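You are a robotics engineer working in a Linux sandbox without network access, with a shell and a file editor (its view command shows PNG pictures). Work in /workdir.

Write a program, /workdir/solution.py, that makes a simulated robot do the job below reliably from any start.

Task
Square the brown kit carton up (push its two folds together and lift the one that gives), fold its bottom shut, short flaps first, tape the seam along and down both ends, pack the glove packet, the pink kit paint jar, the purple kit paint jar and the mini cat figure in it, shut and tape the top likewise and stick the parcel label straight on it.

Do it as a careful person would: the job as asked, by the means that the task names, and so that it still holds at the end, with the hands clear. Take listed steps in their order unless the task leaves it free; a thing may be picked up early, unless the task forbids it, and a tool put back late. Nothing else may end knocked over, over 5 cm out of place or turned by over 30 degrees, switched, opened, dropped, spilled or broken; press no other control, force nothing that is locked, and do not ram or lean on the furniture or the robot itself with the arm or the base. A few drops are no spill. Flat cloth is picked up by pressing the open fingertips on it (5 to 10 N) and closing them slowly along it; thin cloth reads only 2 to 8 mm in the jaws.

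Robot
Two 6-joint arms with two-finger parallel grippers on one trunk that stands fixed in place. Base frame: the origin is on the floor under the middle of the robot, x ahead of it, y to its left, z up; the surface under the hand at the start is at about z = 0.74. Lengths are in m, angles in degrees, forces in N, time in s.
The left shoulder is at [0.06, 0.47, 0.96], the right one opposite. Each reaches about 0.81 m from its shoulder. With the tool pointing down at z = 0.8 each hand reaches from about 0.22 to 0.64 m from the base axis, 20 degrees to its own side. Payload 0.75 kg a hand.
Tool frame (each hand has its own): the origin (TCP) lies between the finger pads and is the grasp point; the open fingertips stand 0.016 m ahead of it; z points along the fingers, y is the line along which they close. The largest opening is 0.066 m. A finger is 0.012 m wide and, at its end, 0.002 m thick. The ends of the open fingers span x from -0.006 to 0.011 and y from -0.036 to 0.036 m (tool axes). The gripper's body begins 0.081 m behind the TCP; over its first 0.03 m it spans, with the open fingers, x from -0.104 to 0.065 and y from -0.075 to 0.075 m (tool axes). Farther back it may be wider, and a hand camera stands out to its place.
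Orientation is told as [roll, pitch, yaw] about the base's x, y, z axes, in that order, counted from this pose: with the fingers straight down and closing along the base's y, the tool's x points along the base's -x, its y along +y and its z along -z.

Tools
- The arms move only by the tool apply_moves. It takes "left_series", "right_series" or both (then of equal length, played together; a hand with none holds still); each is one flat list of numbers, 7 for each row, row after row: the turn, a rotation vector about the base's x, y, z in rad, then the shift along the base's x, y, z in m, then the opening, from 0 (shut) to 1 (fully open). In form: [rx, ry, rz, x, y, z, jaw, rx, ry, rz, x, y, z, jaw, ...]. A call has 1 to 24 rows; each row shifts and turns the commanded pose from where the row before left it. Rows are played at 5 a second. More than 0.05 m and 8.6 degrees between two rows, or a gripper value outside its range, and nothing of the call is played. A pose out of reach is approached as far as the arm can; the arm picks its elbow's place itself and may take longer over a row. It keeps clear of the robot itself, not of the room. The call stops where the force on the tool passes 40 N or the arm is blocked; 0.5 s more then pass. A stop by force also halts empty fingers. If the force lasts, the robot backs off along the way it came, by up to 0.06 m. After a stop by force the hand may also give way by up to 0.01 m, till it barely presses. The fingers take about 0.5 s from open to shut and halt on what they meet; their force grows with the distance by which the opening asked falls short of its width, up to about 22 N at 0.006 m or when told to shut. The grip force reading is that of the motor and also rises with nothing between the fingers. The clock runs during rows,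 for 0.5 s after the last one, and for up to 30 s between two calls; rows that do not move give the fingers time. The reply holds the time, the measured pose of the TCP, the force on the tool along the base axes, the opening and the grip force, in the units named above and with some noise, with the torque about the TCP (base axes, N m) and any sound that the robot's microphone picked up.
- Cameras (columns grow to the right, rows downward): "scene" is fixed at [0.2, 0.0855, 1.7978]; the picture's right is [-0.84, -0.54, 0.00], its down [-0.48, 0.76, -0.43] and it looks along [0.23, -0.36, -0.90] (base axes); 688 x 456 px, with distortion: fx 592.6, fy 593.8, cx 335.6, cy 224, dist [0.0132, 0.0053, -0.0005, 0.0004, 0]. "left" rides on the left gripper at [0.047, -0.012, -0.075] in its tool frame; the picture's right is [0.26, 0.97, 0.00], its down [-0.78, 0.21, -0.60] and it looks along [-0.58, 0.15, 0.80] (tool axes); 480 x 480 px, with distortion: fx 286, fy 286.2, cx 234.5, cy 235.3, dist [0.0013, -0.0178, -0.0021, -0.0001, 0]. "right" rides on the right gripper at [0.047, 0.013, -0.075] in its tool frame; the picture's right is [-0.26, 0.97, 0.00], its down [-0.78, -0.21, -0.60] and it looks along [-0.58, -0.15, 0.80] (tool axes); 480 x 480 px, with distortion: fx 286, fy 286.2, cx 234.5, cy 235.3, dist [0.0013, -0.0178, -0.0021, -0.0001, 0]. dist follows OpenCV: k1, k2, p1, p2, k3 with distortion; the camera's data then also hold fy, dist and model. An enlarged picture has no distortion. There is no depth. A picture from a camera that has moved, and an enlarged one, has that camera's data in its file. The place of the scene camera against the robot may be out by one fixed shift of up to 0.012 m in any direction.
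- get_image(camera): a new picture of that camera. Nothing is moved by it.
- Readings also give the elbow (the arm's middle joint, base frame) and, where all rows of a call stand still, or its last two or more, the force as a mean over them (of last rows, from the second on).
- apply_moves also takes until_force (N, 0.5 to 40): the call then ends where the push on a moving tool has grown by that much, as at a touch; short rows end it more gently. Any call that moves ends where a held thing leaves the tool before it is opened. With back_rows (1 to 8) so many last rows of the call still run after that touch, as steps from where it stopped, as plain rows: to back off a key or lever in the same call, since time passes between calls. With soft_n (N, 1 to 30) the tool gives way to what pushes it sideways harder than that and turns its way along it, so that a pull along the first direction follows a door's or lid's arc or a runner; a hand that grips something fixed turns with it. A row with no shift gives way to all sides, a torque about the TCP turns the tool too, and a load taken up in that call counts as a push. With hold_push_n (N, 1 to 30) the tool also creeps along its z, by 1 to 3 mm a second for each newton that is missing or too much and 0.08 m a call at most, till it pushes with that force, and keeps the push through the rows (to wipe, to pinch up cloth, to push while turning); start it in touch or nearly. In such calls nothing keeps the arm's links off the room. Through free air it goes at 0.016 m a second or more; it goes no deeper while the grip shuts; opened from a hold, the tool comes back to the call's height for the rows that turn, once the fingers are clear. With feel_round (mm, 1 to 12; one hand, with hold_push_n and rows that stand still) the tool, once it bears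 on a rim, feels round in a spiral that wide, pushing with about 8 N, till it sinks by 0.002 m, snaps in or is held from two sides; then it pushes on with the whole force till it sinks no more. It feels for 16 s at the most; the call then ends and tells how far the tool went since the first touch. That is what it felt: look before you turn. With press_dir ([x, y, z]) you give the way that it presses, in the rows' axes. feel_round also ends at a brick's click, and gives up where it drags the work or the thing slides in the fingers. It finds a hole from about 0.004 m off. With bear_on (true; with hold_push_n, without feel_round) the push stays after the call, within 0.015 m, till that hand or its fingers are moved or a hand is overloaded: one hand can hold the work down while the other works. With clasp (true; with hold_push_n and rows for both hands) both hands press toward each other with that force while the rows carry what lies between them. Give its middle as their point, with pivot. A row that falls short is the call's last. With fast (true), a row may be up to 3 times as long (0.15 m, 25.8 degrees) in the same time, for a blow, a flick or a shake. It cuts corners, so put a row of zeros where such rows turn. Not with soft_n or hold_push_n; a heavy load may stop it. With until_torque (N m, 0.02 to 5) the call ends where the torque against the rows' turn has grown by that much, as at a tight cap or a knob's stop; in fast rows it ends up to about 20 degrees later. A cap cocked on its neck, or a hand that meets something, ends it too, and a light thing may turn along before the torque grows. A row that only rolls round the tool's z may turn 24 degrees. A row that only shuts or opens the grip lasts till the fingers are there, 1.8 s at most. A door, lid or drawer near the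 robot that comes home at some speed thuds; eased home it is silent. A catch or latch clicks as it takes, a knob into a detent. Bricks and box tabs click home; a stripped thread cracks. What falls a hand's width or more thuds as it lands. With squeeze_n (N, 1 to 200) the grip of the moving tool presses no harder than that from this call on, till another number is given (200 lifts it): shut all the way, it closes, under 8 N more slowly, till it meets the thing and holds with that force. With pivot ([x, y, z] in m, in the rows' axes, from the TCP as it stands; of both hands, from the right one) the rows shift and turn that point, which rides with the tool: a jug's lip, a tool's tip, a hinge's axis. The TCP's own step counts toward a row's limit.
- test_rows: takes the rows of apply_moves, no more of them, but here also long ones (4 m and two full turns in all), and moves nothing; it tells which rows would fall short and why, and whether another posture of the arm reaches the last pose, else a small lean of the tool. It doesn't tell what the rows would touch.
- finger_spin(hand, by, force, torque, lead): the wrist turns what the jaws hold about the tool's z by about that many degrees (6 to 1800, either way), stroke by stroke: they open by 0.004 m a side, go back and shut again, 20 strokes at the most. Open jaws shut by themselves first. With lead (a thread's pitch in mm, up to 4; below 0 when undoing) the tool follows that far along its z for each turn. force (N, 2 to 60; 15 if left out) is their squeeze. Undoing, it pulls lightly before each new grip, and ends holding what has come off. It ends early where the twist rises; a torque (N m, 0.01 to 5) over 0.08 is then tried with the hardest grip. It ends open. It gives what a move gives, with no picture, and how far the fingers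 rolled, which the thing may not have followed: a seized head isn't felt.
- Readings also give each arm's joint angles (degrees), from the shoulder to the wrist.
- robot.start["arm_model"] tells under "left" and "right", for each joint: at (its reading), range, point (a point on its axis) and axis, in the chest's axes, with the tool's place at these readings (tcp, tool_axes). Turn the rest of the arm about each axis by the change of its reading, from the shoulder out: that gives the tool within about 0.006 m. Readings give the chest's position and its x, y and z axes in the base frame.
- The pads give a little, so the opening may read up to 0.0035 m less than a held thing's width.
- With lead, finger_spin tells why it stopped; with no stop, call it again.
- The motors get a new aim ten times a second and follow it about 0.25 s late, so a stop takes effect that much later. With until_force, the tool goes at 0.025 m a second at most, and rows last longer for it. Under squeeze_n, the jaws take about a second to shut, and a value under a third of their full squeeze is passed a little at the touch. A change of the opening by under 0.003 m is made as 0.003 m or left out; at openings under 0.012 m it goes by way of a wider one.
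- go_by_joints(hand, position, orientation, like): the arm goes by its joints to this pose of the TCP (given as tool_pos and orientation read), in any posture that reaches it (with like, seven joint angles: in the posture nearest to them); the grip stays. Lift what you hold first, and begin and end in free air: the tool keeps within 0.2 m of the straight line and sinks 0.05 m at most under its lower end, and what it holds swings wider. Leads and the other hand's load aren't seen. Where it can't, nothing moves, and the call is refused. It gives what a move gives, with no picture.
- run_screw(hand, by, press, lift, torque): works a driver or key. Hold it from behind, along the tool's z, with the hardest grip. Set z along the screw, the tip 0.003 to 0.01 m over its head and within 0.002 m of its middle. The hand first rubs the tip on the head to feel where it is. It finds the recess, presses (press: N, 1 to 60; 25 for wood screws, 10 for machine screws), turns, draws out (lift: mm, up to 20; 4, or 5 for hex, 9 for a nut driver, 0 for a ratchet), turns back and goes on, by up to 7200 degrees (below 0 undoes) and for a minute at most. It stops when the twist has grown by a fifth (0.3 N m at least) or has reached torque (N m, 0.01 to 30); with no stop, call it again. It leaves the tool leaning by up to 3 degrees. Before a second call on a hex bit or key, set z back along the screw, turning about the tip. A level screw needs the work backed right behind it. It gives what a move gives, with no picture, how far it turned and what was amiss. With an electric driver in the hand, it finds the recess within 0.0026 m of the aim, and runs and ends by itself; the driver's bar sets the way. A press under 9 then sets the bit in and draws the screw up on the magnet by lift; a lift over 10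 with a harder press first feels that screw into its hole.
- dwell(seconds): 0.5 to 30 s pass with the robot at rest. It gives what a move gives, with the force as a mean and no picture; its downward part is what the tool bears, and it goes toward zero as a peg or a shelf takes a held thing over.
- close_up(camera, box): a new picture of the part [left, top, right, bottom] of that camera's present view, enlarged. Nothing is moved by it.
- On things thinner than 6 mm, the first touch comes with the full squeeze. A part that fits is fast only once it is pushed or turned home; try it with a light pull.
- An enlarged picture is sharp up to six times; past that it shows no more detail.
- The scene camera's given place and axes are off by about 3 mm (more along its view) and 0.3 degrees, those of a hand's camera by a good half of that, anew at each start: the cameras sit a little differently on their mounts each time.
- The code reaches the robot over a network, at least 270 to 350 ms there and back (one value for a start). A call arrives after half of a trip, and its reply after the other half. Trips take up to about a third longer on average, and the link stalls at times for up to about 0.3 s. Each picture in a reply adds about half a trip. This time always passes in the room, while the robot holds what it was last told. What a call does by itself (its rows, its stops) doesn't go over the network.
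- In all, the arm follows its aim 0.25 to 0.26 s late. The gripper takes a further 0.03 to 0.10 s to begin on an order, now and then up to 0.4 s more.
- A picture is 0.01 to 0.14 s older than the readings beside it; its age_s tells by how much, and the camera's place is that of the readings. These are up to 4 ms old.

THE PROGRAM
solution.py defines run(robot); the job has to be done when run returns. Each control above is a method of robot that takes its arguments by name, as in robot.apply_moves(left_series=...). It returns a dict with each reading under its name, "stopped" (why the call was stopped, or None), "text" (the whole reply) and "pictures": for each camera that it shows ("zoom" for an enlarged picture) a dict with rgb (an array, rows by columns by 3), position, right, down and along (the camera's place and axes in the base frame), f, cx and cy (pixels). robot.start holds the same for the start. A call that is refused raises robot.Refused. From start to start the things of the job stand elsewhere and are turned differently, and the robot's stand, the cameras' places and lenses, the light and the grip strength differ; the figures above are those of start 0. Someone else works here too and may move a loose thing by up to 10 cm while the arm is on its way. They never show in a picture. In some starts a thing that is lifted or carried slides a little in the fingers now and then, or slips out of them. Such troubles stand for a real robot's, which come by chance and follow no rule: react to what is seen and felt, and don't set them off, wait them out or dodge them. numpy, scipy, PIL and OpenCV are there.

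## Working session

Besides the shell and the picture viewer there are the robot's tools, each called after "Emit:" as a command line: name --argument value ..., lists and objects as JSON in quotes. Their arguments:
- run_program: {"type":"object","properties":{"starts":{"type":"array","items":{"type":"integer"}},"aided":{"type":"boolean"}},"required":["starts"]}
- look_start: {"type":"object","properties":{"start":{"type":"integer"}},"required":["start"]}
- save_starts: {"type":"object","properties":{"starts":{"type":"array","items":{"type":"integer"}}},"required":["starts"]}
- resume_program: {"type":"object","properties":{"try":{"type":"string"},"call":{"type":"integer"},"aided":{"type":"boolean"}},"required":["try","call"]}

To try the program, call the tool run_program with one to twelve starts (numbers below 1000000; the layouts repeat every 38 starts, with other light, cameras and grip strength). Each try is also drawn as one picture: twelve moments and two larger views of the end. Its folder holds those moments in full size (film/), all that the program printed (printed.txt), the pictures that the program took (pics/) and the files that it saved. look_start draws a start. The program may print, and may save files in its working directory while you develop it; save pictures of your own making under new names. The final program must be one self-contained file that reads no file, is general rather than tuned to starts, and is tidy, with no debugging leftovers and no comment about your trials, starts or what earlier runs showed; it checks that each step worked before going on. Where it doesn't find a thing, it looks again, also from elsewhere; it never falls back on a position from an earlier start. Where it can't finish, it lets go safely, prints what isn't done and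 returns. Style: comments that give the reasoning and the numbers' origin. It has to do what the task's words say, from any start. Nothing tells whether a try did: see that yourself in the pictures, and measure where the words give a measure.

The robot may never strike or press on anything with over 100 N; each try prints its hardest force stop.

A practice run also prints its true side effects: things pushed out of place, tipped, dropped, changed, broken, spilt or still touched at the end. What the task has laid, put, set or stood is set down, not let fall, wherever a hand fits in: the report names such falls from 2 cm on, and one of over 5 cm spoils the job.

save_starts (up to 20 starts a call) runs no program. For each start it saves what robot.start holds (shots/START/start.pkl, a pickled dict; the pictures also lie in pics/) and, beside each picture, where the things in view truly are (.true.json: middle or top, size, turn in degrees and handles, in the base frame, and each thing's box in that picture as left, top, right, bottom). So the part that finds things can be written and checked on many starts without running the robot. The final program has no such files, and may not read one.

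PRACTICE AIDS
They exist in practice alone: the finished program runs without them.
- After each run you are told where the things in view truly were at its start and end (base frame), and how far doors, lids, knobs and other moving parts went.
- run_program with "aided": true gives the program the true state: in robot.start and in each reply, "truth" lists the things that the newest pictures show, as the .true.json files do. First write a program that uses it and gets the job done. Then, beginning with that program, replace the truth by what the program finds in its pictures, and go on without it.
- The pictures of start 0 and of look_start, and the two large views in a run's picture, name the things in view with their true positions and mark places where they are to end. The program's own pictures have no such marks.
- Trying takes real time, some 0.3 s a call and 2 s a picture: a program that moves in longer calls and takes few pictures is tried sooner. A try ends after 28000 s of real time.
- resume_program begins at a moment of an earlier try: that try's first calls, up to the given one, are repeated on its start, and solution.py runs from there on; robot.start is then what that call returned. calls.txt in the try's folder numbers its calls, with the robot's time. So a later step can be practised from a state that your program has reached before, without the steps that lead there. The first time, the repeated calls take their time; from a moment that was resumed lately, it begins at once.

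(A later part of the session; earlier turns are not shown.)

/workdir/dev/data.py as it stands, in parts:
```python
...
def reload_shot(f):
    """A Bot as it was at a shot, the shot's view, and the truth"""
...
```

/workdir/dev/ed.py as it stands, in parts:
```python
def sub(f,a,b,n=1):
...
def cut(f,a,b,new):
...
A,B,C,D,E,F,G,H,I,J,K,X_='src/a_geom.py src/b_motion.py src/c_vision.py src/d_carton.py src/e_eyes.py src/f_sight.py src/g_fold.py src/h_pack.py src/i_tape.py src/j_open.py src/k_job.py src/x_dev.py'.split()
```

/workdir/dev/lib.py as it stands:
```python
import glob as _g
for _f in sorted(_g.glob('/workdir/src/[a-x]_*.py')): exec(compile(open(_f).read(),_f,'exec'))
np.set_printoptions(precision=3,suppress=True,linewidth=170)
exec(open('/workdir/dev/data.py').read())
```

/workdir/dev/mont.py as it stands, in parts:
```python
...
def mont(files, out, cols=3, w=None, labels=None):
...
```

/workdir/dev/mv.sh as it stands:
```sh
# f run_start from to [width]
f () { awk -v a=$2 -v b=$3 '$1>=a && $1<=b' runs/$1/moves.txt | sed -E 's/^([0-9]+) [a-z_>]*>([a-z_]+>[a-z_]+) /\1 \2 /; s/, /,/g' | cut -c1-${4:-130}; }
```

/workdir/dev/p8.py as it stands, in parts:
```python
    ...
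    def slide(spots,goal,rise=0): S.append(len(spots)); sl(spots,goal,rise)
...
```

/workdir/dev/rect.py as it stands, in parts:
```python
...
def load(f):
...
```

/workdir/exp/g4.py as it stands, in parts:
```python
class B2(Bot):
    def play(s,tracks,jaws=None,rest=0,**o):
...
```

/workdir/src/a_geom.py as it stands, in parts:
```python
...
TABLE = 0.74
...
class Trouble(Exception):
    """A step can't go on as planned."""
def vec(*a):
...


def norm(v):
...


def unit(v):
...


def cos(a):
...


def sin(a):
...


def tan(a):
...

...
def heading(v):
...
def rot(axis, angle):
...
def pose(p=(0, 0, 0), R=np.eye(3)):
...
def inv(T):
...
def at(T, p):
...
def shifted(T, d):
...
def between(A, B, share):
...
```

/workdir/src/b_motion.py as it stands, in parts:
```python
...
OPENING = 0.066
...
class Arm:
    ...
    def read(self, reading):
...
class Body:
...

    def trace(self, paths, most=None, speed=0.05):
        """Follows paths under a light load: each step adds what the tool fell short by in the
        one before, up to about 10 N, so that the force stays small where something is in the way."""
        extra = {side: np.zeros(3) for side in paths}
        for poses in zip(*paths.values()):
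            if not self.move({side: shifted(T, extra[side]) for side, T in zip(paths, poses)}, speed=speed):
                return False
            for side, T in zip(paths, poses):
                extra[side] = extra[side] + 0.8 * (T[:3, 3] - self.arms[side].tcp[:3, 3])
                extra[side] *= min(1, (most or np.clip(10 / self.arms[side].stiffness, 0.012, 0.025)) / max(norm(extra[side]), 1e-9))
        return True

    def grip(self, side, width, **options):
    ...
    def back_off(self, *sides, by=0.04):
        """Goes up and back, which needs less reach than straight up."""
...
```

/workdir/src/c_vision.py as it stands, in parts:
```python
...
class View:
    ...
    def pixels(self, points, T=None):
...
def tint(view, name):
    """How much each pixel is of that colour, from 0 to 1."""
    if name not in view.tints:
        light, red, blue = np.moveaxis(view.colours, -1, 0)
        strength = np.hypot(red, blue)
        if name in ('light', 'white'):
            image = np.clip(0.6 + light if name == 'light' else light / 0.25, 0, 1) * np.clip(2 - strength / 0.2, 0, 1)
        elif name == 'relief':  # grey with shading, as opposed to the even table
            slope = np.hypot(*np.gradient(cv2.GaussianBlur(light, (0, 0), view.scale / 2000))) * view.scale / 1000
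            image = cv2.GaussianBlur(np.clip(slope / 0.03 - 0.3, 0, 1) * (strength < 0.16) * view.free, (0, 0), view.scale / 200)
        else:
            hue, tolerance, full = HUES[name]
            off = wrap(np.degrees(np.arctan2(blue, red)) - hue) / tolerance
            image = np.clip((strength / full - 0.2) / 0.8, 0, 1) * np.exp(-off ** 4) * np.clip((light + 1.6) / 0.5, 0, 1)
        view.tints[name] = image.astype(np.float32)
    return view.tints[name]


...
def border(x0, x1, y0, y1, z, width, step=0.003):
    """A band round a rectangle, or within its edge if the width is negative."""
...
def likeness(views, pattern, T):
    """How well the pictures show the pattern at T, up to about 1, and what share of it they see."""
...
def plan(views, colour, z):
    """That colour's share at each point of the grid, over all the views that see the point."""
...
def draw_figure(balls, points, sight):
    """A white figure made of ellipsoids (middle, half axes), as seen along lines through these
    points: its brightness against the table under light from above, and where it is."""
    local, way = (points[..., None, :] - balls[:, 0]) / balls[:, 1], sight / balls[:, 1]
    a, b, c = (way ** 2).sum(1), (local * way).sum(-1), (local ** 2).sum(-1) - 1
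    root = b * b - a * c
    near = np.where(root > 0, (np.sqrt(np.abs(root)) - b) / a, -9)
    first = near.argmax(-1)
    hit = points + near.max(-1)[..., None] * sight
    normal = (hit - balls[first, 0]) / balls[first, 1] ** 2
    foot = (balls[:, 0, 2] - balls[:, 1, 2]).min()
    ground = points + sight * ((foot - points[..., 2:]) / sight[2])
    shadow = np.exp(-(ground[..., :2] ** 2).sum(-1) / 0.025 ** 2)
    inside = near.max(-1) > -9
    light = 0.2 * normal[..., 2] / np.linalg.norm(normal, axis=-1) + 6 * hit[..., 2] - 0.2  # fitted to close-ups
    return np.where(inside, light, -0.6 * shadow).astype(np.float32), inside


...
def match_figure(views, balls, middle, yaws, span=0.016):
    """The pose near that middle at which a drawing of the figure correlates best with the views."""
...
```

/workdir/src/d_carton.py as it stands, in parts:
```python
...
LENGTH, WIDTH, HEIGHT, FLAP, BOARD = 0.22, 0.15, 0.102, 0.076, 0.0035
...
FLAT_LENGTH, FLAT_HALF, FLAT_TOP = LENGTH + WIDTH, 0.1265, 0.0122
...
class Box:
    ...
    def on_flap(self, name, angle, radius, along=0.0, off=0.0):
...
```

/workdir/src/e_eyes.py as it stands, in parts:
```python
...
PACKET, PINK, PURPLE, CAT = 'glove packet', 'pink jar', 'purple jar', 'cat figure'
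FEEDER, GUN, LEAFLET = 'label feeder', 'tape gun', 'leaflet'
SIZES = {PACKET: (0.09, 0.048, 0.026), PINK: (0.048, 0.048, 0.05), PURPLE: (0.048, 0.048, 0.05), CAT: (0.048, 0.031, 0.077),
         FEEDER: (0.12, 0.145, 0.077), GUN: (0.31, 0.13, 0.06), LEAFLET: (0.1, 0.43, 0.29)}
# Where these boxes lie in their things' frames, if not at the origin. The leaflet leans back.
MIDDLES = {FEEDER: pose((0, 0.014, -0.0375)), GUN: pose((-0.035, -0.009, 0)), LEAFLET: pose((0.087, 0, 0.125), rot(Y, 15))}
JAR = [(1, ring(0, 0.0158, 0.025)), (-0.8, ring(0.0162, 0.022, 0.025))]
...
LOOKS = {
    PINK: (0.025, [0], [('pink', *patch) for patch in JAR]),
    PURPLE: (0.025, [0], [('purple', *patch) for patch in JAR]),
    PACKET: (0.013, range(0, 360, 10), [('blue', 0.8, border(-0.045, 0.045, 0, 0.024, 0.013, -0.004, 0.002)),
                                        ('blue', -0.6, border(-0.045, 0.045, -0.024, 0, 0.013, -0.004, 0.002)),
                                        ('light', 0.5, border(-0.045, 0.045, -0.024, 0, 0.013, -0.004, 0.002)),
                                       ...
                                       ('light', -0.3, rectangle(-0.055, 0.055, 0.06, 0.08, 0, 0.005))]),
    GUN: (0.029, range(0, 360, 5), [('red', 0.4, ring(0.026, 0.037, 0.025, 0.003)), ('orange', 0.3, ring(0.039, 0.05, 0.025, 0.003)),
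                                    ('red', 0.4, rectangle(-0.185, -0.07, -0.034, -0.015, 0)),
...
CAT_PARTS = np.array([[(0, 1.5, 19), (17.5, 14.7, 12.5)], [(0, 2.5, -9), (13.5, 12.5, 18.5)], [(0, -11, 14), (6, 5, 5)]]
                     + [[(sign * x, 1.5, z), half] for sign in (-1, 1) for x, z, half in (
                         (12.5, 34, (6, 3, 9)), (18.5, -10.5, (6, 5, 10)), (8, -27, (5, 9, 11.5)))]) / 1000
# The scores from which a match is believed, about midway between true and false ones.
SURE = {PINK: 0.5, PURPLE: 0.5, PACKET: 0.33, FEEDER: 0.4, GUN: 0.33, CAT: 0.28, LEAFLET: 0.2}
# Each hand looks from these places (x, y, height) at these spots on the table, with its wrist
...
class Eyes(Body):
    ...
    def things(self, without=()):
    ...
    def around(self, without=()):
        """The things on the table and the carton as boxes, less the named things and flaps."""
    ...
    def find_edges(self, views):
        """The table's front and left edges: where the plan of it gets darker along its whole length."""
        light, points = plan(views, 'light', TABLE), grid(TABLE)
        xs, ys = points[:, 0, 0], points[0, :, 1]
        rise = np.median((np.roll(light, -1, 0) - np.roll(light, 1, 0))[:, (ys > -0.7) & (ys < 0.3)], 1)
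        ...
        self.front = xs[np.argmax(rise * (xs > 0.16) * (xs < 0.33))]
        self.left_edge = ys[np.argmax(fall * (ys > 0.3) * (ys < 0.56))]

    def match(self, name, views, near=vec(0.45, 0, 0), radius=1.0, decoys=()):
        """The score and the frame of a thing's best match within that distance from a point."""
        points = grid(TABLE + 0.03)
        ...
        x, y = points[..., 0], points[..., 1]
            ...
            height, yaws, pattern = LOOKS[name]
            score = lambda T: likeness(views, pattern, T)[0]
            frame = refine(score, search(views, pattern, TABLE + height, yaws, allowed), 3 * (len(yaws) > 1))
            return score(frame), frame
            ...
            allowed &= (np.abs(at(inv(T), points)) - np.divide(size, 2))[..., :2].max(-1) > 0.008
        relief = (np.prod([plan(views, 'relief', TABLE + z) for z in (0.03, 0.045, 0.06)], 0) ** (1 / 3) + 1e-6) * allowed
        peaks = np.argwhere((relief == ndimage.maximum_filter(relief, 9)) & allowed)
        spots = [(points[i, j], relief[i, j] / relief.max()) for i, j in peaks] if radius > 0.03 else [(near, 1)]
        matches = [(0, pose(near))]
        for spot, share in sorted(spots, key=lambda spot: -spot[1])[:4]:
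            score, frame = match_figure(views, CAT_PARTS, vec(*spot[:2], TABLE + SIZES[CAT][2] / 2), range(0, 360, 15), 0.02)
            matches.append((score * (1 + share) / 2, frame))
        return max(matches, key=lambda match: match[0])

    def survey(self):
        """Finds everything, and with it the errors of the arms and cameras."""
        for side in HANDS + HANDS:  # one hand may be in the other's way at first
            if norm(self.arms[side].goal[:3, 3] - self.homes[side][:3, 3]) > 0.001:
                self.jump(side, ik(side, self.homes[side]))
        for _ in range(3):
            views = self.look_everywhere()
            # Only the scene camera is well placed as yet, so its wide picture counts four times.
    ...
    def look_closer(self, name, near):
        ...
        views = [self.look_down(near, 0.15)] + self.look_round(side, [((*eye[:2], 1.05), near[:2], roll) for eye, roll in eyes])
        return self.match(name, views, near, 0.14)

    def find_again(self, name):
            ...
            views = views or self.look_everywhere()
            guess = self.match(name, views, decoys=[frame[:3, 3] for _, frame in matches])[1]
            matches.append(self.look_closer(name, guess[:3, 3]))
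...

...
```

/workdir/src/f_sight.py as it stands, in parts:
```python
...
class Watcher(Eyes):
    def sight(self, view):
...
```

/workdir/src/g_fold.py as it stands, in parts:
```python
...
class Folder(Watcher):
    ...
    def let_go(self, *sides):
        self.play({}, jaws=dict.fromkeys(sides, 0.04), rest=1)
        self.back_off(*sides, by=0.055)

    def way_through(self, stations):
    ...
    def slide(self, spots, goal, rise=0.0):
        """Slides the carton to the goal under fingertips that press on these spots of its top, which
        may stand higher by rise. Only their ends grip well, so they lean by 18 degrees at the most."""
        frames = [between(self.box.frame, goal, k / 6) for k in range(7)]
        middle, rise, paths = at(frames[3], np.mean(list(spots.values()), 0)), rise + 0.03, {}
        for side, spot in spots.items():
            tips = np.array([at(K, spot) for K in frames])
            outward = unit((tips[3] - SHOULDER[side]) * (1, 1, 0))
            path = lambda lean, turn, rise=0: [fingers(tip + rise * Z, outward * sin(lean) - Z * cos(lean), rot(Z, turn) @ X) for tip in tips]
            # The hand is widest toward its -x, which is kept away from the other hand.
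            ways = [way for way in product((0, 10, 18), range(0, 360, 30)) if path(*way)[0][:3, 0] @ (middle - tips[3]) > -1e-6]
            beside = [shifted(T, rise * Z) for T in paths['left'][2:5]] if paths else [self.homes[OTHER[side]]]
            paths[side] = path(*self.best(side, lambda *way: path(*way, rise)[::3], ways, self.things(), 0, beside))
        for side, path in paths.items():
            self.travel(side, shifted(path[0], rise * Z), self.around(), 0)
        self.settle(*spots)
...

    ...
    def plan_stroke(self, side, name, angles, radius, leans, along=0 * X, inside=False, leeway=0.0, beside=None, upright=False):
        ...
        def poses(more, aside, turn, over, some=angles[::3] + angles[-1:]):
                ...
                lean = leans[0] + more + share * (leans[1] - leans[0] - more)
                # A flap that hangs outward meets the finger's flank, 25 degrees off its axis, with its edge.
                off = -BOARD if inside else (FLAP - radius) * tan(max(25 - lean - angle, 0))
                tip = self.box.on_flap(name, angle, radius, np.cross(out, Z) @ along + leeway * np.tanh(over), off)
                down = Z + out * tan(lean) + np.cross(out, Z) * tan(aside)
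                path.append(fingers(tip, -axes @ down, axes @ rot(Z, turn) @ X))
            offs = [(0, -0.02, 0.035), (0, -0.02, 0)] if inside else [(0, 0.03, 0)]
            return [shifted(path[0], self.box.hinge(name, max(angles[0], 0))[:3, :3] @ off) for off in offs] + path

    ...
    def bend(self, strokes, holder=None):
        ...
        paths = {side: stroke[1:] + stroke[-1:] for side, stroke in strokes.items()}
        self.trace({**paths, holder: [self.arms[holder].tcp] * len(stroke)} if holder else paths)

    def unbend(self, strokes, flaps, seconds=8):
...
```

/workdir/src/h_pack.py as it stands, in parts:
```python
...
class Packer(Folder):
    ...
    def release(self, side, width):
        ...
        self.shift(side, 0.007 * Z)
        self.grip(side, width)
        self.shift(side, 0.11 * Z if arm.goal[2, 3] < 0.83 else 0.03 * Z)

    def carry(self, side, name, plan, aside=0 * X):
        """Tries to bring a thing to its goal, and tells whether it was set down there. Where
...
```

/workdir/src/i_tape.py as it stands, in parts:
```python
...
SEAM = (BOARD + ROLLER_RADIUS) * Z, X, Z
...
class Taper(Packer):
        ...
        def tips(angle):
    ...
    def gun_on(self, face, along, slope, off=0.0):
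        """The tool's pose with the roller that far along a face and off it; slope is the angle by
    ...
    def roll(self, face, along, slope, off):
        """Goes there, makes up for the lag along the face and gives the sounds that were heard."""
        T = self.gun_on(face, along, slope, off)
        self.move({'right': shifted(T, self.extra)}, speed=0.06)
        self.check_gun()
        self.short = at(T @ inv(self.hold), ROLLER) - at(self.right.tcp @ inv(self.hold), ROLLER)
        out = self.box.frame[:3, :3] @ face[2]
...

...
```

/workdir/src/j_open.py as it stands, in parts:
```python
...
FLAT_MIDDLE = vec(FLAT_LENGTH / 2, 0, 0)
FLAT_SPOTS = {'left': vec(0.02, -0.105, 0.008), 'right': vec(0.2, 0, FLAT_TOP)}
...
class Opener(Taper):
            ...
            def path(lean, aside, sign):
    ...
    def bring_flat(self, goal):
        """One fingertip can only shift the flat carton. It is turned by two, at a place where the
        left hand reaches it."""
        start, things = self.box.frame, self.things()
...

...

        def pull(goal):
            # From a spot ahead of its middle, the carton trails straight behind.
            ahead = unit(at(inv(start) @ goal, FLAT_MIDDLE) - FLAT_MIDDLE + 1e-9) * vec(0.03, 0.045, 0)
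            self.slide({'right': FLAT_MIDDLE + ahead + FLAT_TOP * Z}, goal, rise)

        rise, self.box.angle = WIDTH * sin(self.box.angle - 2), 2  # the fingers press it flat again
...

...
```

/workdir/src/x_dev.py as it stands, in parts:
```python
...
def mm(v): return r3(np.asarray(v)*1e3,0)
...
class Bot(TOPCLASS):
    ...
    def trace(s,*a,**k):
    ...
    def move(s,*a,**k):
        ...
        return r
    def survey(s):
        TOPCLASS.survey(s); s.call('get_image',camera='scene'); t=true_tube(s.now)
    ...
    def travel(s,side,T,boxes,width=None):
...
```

```bash
cd /workdir; cat > /tmp/ed1.py <<'E'
exec(open('dev/ed.py').read())
sub(E,"""        self.left_edge = ys[np.argmax(fall * (ys > 0.3) * (ys < 0.56))]""","""        fall[-1] = 0.05  # where no edge shows, the table goes on beyond the plan
        self.left_edge = ys[np.argmax(fall * (ys > 0.3))]""")
# open hand for pulls
sub(G,"""        may stand higher by rise. Only their ends grip well, so they lean by 18 degrees at the most.\"\"\"
        frames = [between(self.box.frame, goal, k / 6) for k in range(7)]
""","""        may stand higher by rise. Only their ends grip well, so they lean by 18 degrees at the most.
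        A hand that works alone is open, as the carton would swivel under a single point.\"\"\"
        frames, width = [between(self.box.frame, goal, k / 6) for k in range(7)], OPENING * (len(spots) == 1)
""")
sub(G,"outward * sin(lean) - Z * cos(lean), rot(Z, turn) @ X) for tip in tips]","outward * sin(lean) - Z * cos(lean), rot(Z, turn) @ outward) for tip in tips]")
sub(G,"""            ways = [way for way in product((0, 10, 18), range(0, 360, 30)) if path(*way)[0][:3, 0] @ (middle - tips[3]) > -1e-6]
""","""            ways = [way for way in product((0, 10, 18), range(0, 360, 30)) for T in path(*way)[:1]
                    if T[:3, 0] @ (middle - tips[3]) > -1e-6 and abs(T[2, 1]) * width < 1e-6]
""")
sub(G,"ways, self.things(), 0, beside))","ways, self.things(), width, beside))")
sub(G,"self.travel(side, shifted(path[0], rise * Z), self.around(), 0)","self.travel(side, shifted(path[0], rise * Z), self.around(), width)")
sub(J,"""            # From a spot ahead of its middle, the carton trails straight behind.
            ahead = unit(at(inv(start) @ goal, FLAT_MIDDLE) - FLAT_MIDDLE + 1e-9) * vec(0.03, 0.045, 0)
            self.slide({'right': FLAT_MIDDLE + ahead + FLAT_TOP * Z}, goal, rise)
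""","""            self.slide({'right': FLAT_SPOTS['right']}, goal, rise)
""")
sub(J,'''"""One fingertip can only shift the flat carton. It is turned by two, at a place where the
        left hand reaches it."""''','''"""One hand can only shift the flat carton. It is turned by both, at a place where the
        left one reaches it."""''')
# flank
sub(G,"""                # A flap that hangs outward meets the finger's flank, 25 degrees off its axis, with its edge.
                off = -BOARD if inside else (FLAP - radius) * tan(max(25 - lean - angle, 0))
                tip = self.box.on_flap(name, angle, radius, np.cross(out, Z) @ along + leeway * np.tanh(over), off)
""","""                # A flap that hangs outward meets the finger's flank, 25 degrees off its axis, with its
                # edge. That has to slide up the flank, or its friction lifts the carton.
                flank = 0 if inside else max(25 - lean - angle, 0)
                edge = (FLAP - radius) * (1 - 0.25 * sin(flank))
                tip = self.box.on_flap(name, angle, FLAP - edge * cos(flank), np.cross(out, Z) @ along + leeway * np.tanh(over),
                                       -BOARD if inside else edge * sin(flank))
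""")
sub(G,"""        self.trace({**paths, holder: [self.arms[holder].tcp] * len(stroke)} if holder else paths)
""","""        if not holder:
            self.trace(paths)
        elif not self.trace({**paths, holder: [self.arms[holder].tcp] * len(stroke)}, give_up=0.022):
            raise Trouble('the carton gives way instead of its flap')
""")
sub(B,"def trace(self, paths, most=None, speed=0.05):","def trace(self, paths, most=None, speed=0.05, give_up=np.inf):")
sub(B,"""            if not self.move({side: shifted(T, extra[side]) for side, T in zip(paths, poses)}, speed=speed):
                return False
""","""            free = self.move({side: shifted(T, extra[side]) for side, T in zip(paths, poses)}, speed=speed)
            if not free or max(norm(self.arms[side].lag) for side in paths) > give_up:
                return False
""")
sub(G,"""        self.play({}, jaws=dict.fromkeys(sides, 0.04), rest=1)
        self.back_off(*sides, by=0.055)
""","""        \"\"\"Opens the fingers and takes them off the flap between them, along its plane.\"\"\"
        self.play({}, jaws=dict.fromkeys(sides, 0.04), rest=1)
        goals = {side: self.arms[side].goal for side in sides}
        self.move({side: shifted(T, 0.06 * unit(Z - T[2, 1] * T[:3, 1] - T[:3, 2])) for side, T in goals.items()}, speed=0.1)
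""")
sub(B,"""            self.grip(side, width)
        stations""","""            self.grip(side, width)
            if not width and arm.width > 0.0015 and self.grip(side, 0, rest=4) and arm.width > 0.0015:
                raise Trouble(f'the {side} hand has shut on something')
        stations""")
# seam bias
sub(I,"""        T = self.gun_on(face, along, slope, off)
        self.move({'right': shifted(T, self.extra)}, speed=0.06)""","""        T = self.gun_on(face, along, slope, off)
        if face is SEAM:  # pressed down, the gun leans aside by a third as much, unseen by the motors
            T = shifted(T, self.box.frame[:3, 1] * min(off, 0) / 3)
        self.move({'right': shifted(T, self.extra)}, speed=0.06)""")
E
cat dev/ed.py; python3 /tmp/ed1.py; cat > /tmp/a.py <<'E'
exec(open('/workdir/dev/lib.py').read())
F=[f for f in sorted(glob.glob('runs/116_start36/shot_*.pkl')) if int(f[-8:-4])>600]; ims=[]
for f in F:
    b,v=reload_shot(f); t=b.now.get('mini cat figure')
    if t and t['tilt']>30:
        c=at(b.gauge,t['centre']); p=v.pixels(c); h=v.K[0,0]*0.07/norm(c-v.T[:3,3])
        if h>18: print(f[-8:-4],end=' '); ims.append(cv2.getRectSubPix(v.rgb,(int(2*h),)*2,tuple(map(float,p))))
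print(t); mont(ims[:24],8,160)
E
python3 /tmp/a.py; . dev/mv.sh; sed -n 604,614p runs/116_start36/calls.txt
```

```text
def sub(f,a,b,n=1):
    s=open(f).read(); assert a in s,(f,a); open(f,'w').write(s.replace(a,b) if n==0 else s.replace(a,b,n))
def cut(f,a,b,new):
    s=open(f).read(); i=s.index(a); j=s.index(b,i) if b else len(s); open(f,'w').write(s[:i]+new+s[j:])
A,B,C,D,E,F,G,H,I,J,K,X_='src/a_geom.py src/b_motion.py src/c_vision.py src/d_carton.py src/e_eyes.py src/f_sight.py src/g_fold.py src/h_pack.py src/i_tape.py src/j_open.py src/k_job.py src/x_dev.py'.split()
0619 0621 0623 0625 0627 0629 0630 0631 0633 0635 0637 0639 0642 0644 0647 0649 0651 0654 0657 0659 0661 0663 0665 0667 0669 0671 0673 0675 0677 0679 0681 0683 0685 0687 0689 0693 0710 0720 0731 0743 0756 {'name': 'mini cat figure', 'centre': [0.554, 0.407, 0.754], 'size': [0.048, 0.031, 0.077], 'yaw': 61.0, 'tilt': 87, 'foot_top_z': [0.729, 0.779]}
604 1145.5 s apply_moves
605 1147.1 s apply_moves
606 1148.2 s apply_moves
607 1149.2 s apply_moves
608 1152.7 s apply_moves
609 1154.2 s apply_moves
610 1157.8 s apply_moves
611 1158.8 s apply_moves
612 1160.6 s apply_moves
613 1161.7 s apply_moves
614 1163.0 s apply_moves
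```

View /workdir/v/a.png

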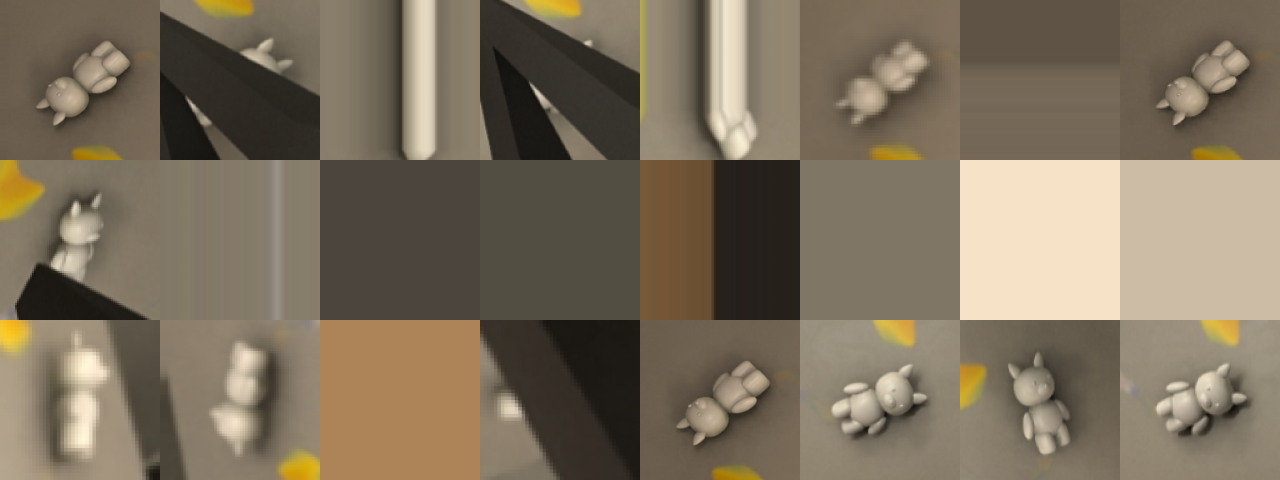

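```bash
cd /workdir; cat > /tmp/ed2.py <<'E'
exec(open('dev/ed.py').read())
# --- vision of the toppled cat and the empty feeder
sub(C,"""        elif name == 'relief':""","""        elif name == 'dark':
            image = np.clip((-0.2 - light) / 0.5, 0, 1)
        elif name == 'relief':""")
sub(C,"""    foot = (balls[:, 0, 2] - balls[:, 1, 2]).min()
    ground = points + sight * ((foot - points[..., 2:]) / sight[2])
    shadow = np.exp(-(ground[..., :2] ** 2).sum(-1) / 0.025 ** 2)
""","""    low, high = (balls[:, 0] - balls[:, 1]).min(0), (balls[:, 0] + balls[:, 1]).max(0)
    ground = points + sight * ((low[2] - points[..., 2:]) / sight[2])
    shadow = np.exp(-((ground[..., :2] / np.maximum((high - low)[:2] / 2, 0.025)) ** 2).sum(-1))
""")
sub(E,"FEEDER, GUN, LEAFLET = 'label feeder', 'tape gun', 'leaflet'","FEEDER, EMPTY, GUN, LEAFLET = 'label feeder', 'empty feeder', 'tape gun', 'leaflet'")
sub(E,"""         FEEDER: (0.12, 0.145, 0.077), GUN""","""         FEEDER: (0.12, 0.145, 0.077), EMPTY: (0.12, 0.145, 0.077), GUN""")
sub(E,"""MIDDLES = {FEEDER: pose((0, 0.014, -0.0375)), GUN: pose((-0.035, -0.009, 0)), LEAFLET: pose((0.087, 0, 0.125), rot(Y, 15))}""",
"""MIDDLES = {FEEDER: pose((0, 0.014, -0.0375)), EMPTY: pose((0, 0.014, -0.0375)), GUN: pose((-0.035, -0.009, 0)),
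           LEAFLET: pose((0.087, 0, 0.125), rot(Y, 15))}""")
sub(E,"""    GUN: (0.029, range""","""    EMPTY: (0.075, np.arange(-42, 43, 6), [('dark', weight, border(-0.06, 0.06, -0.0325, 0.0855, z, width))
                                           for weight, z, width in ((0.7, 0, -0.006), (0.3, -0.075, -0.006), (-0.5, 0, 0.006))]),
    GUN: (0.029, range""")
sub(E,"FEEDER: 0.4, GUN","FEEDER: 0.4, EMPTY: 0.45, GUN")
sub(E,"""# The scores from which""","""CAT_RESTS = [np.eye(3), rot(X, -90), rot(X, 90), rot(Y, 90), rot(Y, -90)]  # on its feet, back, face or sides
# The scores from which""")
sub(E,"def match(self, name, views, near=vec(0.45, 0, 0), radius=1.0, decoys=()):","def match(self, name, views, near=vec(0.45, 0, 0), radius=1.0, decoys=(), rests=CAT_RESTS[:1]):")
sub(E,"""            score = lambda T: likeness(views, pattern, T)[0]
""","""            if name == EMPTY:  # it looks alike from all four sides
                yaws = yaws + heading(self.places[name][:3, 0])
            score = lambda T: likeness(views, pattern, T)[0]
""")
cut(E,"        relief = (np.prod([plan","    def survey","""        matches = [(0, pose(near))]
        for R in rests:
            parts = np.stack([CAT_PARTS[:, 0] @ R.T, np.abs(CAT_PARTS[:, 1] @ R.T)], 1)
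            half = np.abs(R[2]) @ SIZES[CAT] / 2
            relief = (np.prod([plan(views, 'relief', TABLE + k * half) for k in (0.8, 1.17, 1.55)], 0) ** (1 / 3) + 1e-6) * allowed
            peaks = np.argwhere((relief == ndimage.maximum_filter(relief, 9)) & allowed)
            spots = [(points[i, j], relief[i, j] / relief.max()) for i, j in peaks] if radius > 0.03 else [(near, 1)]
            for spot, share in sorted(spots, key=lambda spot: -spot[1])[:4]:
                score, frame = match_figure(views, parts, vec(*spot[:2], TABLE + half), range(0, 360, 15), 0.02)
                matches.append((score * (1 + share) / 2, frame @ pose(R=R)))
        return max(matches, key=lambda match: match[0])

""")
sub(E,"return self.match(name, views, near, 0.14)","return self.match(name, views, near, 0.14, rests=CAT_RESTS)")
sub(E,"guess = self.match(name, views, decoys=[frame[:3, 3] for _, frame in matches])[1]","guess = self.match(name, views, decoys=[frame[:3, 3] for _, frame in matches], rests=CAT_RESTS[:2])[1]")
E
python3 /tmp/ed2.py; cat > /tmp/a.py <<'E'
exec(open('/workdir/dev/lib.py').read())
def group(run,nums):
    out=[reload_shot(f'runs/{run}/shot_{n:04d}.pkl') for n in nums]; return out[-1][0],[v for _,v in out],out
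for run,nums,near in (('116_start36',(619,621,623,625,627),(0.5,0.38)),('116_start36',(681,683,685,687,689),(0.54,0.41)),('116_start25',(37,39,41,43,45),(0.43,0.25))):
    b,views,out=group(run,nums); print(run,[o[0].tag[-22:] for o in out][:2])
    for R in CAT_RESTS:
        t0=time.time(); s,F=b.match(CAT,views,vec(*near,0.77),0.14,rests=[R]); print(f'{s:.2f}',mm(F[:3,3]),round(heading(F[:3,2] if R[2,2]<0.5 else F[:3,0])),f'{time.time()-t0:.1f}s')
for d in sorted(glob.glob('runs/11[36]_*')):
    for f in sorted(glob.glob(d+'/shot_*.pkl'))[-4:]:
        s=pickle.load(open(f,'rb'))
        if s['tag']=='take_label' or 'stick_label' in s['tag']:
            b,v=reload_shot(f); b.places[EMPTY]=b.places[FEEDER]; K=b.places[FEEDER]
            if s['tag']!='take_label' and likeness([v],LOOKS[EMPTY][2],K)[1]<0.8: continue
            sc,F=b.match(EMPTY,[v],K[:3,3],0.11); print(d[5:],s['tag'][:5],f'{sc:.2f} seen {likeness([v],LOOKS[EMPTY][2],K)[1]:.2f}',mm(at(inv(K),F[:3,3]))[:2],round(heading((inv(K)@F)[:3,0])),f'label {b.match(FEEDER,[v],K[:3,3],0.02)[0]:.2f}')
E
OMP_NUM_THREADS=1 python3 /tmp/a.py
```

```text
116_start36 ['find_again>look_closer', 'look_closer>look_round']
0.21 [552, 368, 778] 165 2.3s
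0.20 [577, 384, 756] -60 2.2s
0.22 [576, 382, 756] -60 2.1s
0.26 [583, 378, 764] -15 2.3s
0.28 [584, 381, 764] -15 2.1s
116_start36 ['find_again>look_closer', 'look_closer>look_round']
0.17 [542, 410, 778] 75 3.1s
0.28 [559, 402, 756] 150 2.9s
0.26 [559, 401, 756] 150 3.0s
0.24 [553, 395, 764] 150 2.9s
0.21 [552, 392, 764] 150 2.7s
116_start25 ['find_again>look_closer', 'look_closer>look_round']
0.33 [432, 245, 778] -15 2.1s
0.18 [447, 148, 756] 105 2.1s
0.18 [446, 148, 756] 105 2.1s
0.24 [438, 142, 764] -165 2.1s
0.23 [441, 253, 764] 15 2.1s
113_start1 take_ 0.50 seen 1.00 [-3, -6] 0 label 0.30
113_start16 take_ 0.49 seen 1.00 [1, -3] 0 label 0.13
113_start28 take_ 0.45 seen 1.00 [-5, -15] 0 label 0.13
113_start5 take_ 0.50 seen 1.00 [2, -19] 1 label 0.17
116_start10 take_ 0.50 seen 1.00 [-2, -14] 0 label 0.21
116_start19 take_ 0.47 seen 1.00 [-1, -13] 0 label 0.26
116_start22 take_ 0.45 seen 1.00 [6, -18] 1 label 0.19
116_start26 take_ 0.45 seen 1.00 [-9, -8] -7 label 0.16
116_start27 take_ 0.42 seen 1.00 [-6, -9] -5 label 0.15
116_start27 stick 0.56 seen 0.86 [-5, -5] -1 label 0.12
116_start30 take_ 0.34 seen 0.06 [-11, -111] 29 label 0.41
116_start33 take_ 0.48 seen 0.85 [-5, -9] -5 label 0.11
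116_start33 stick 0.60 seen 1.00 [-4, -6] -3 label 0.07
```

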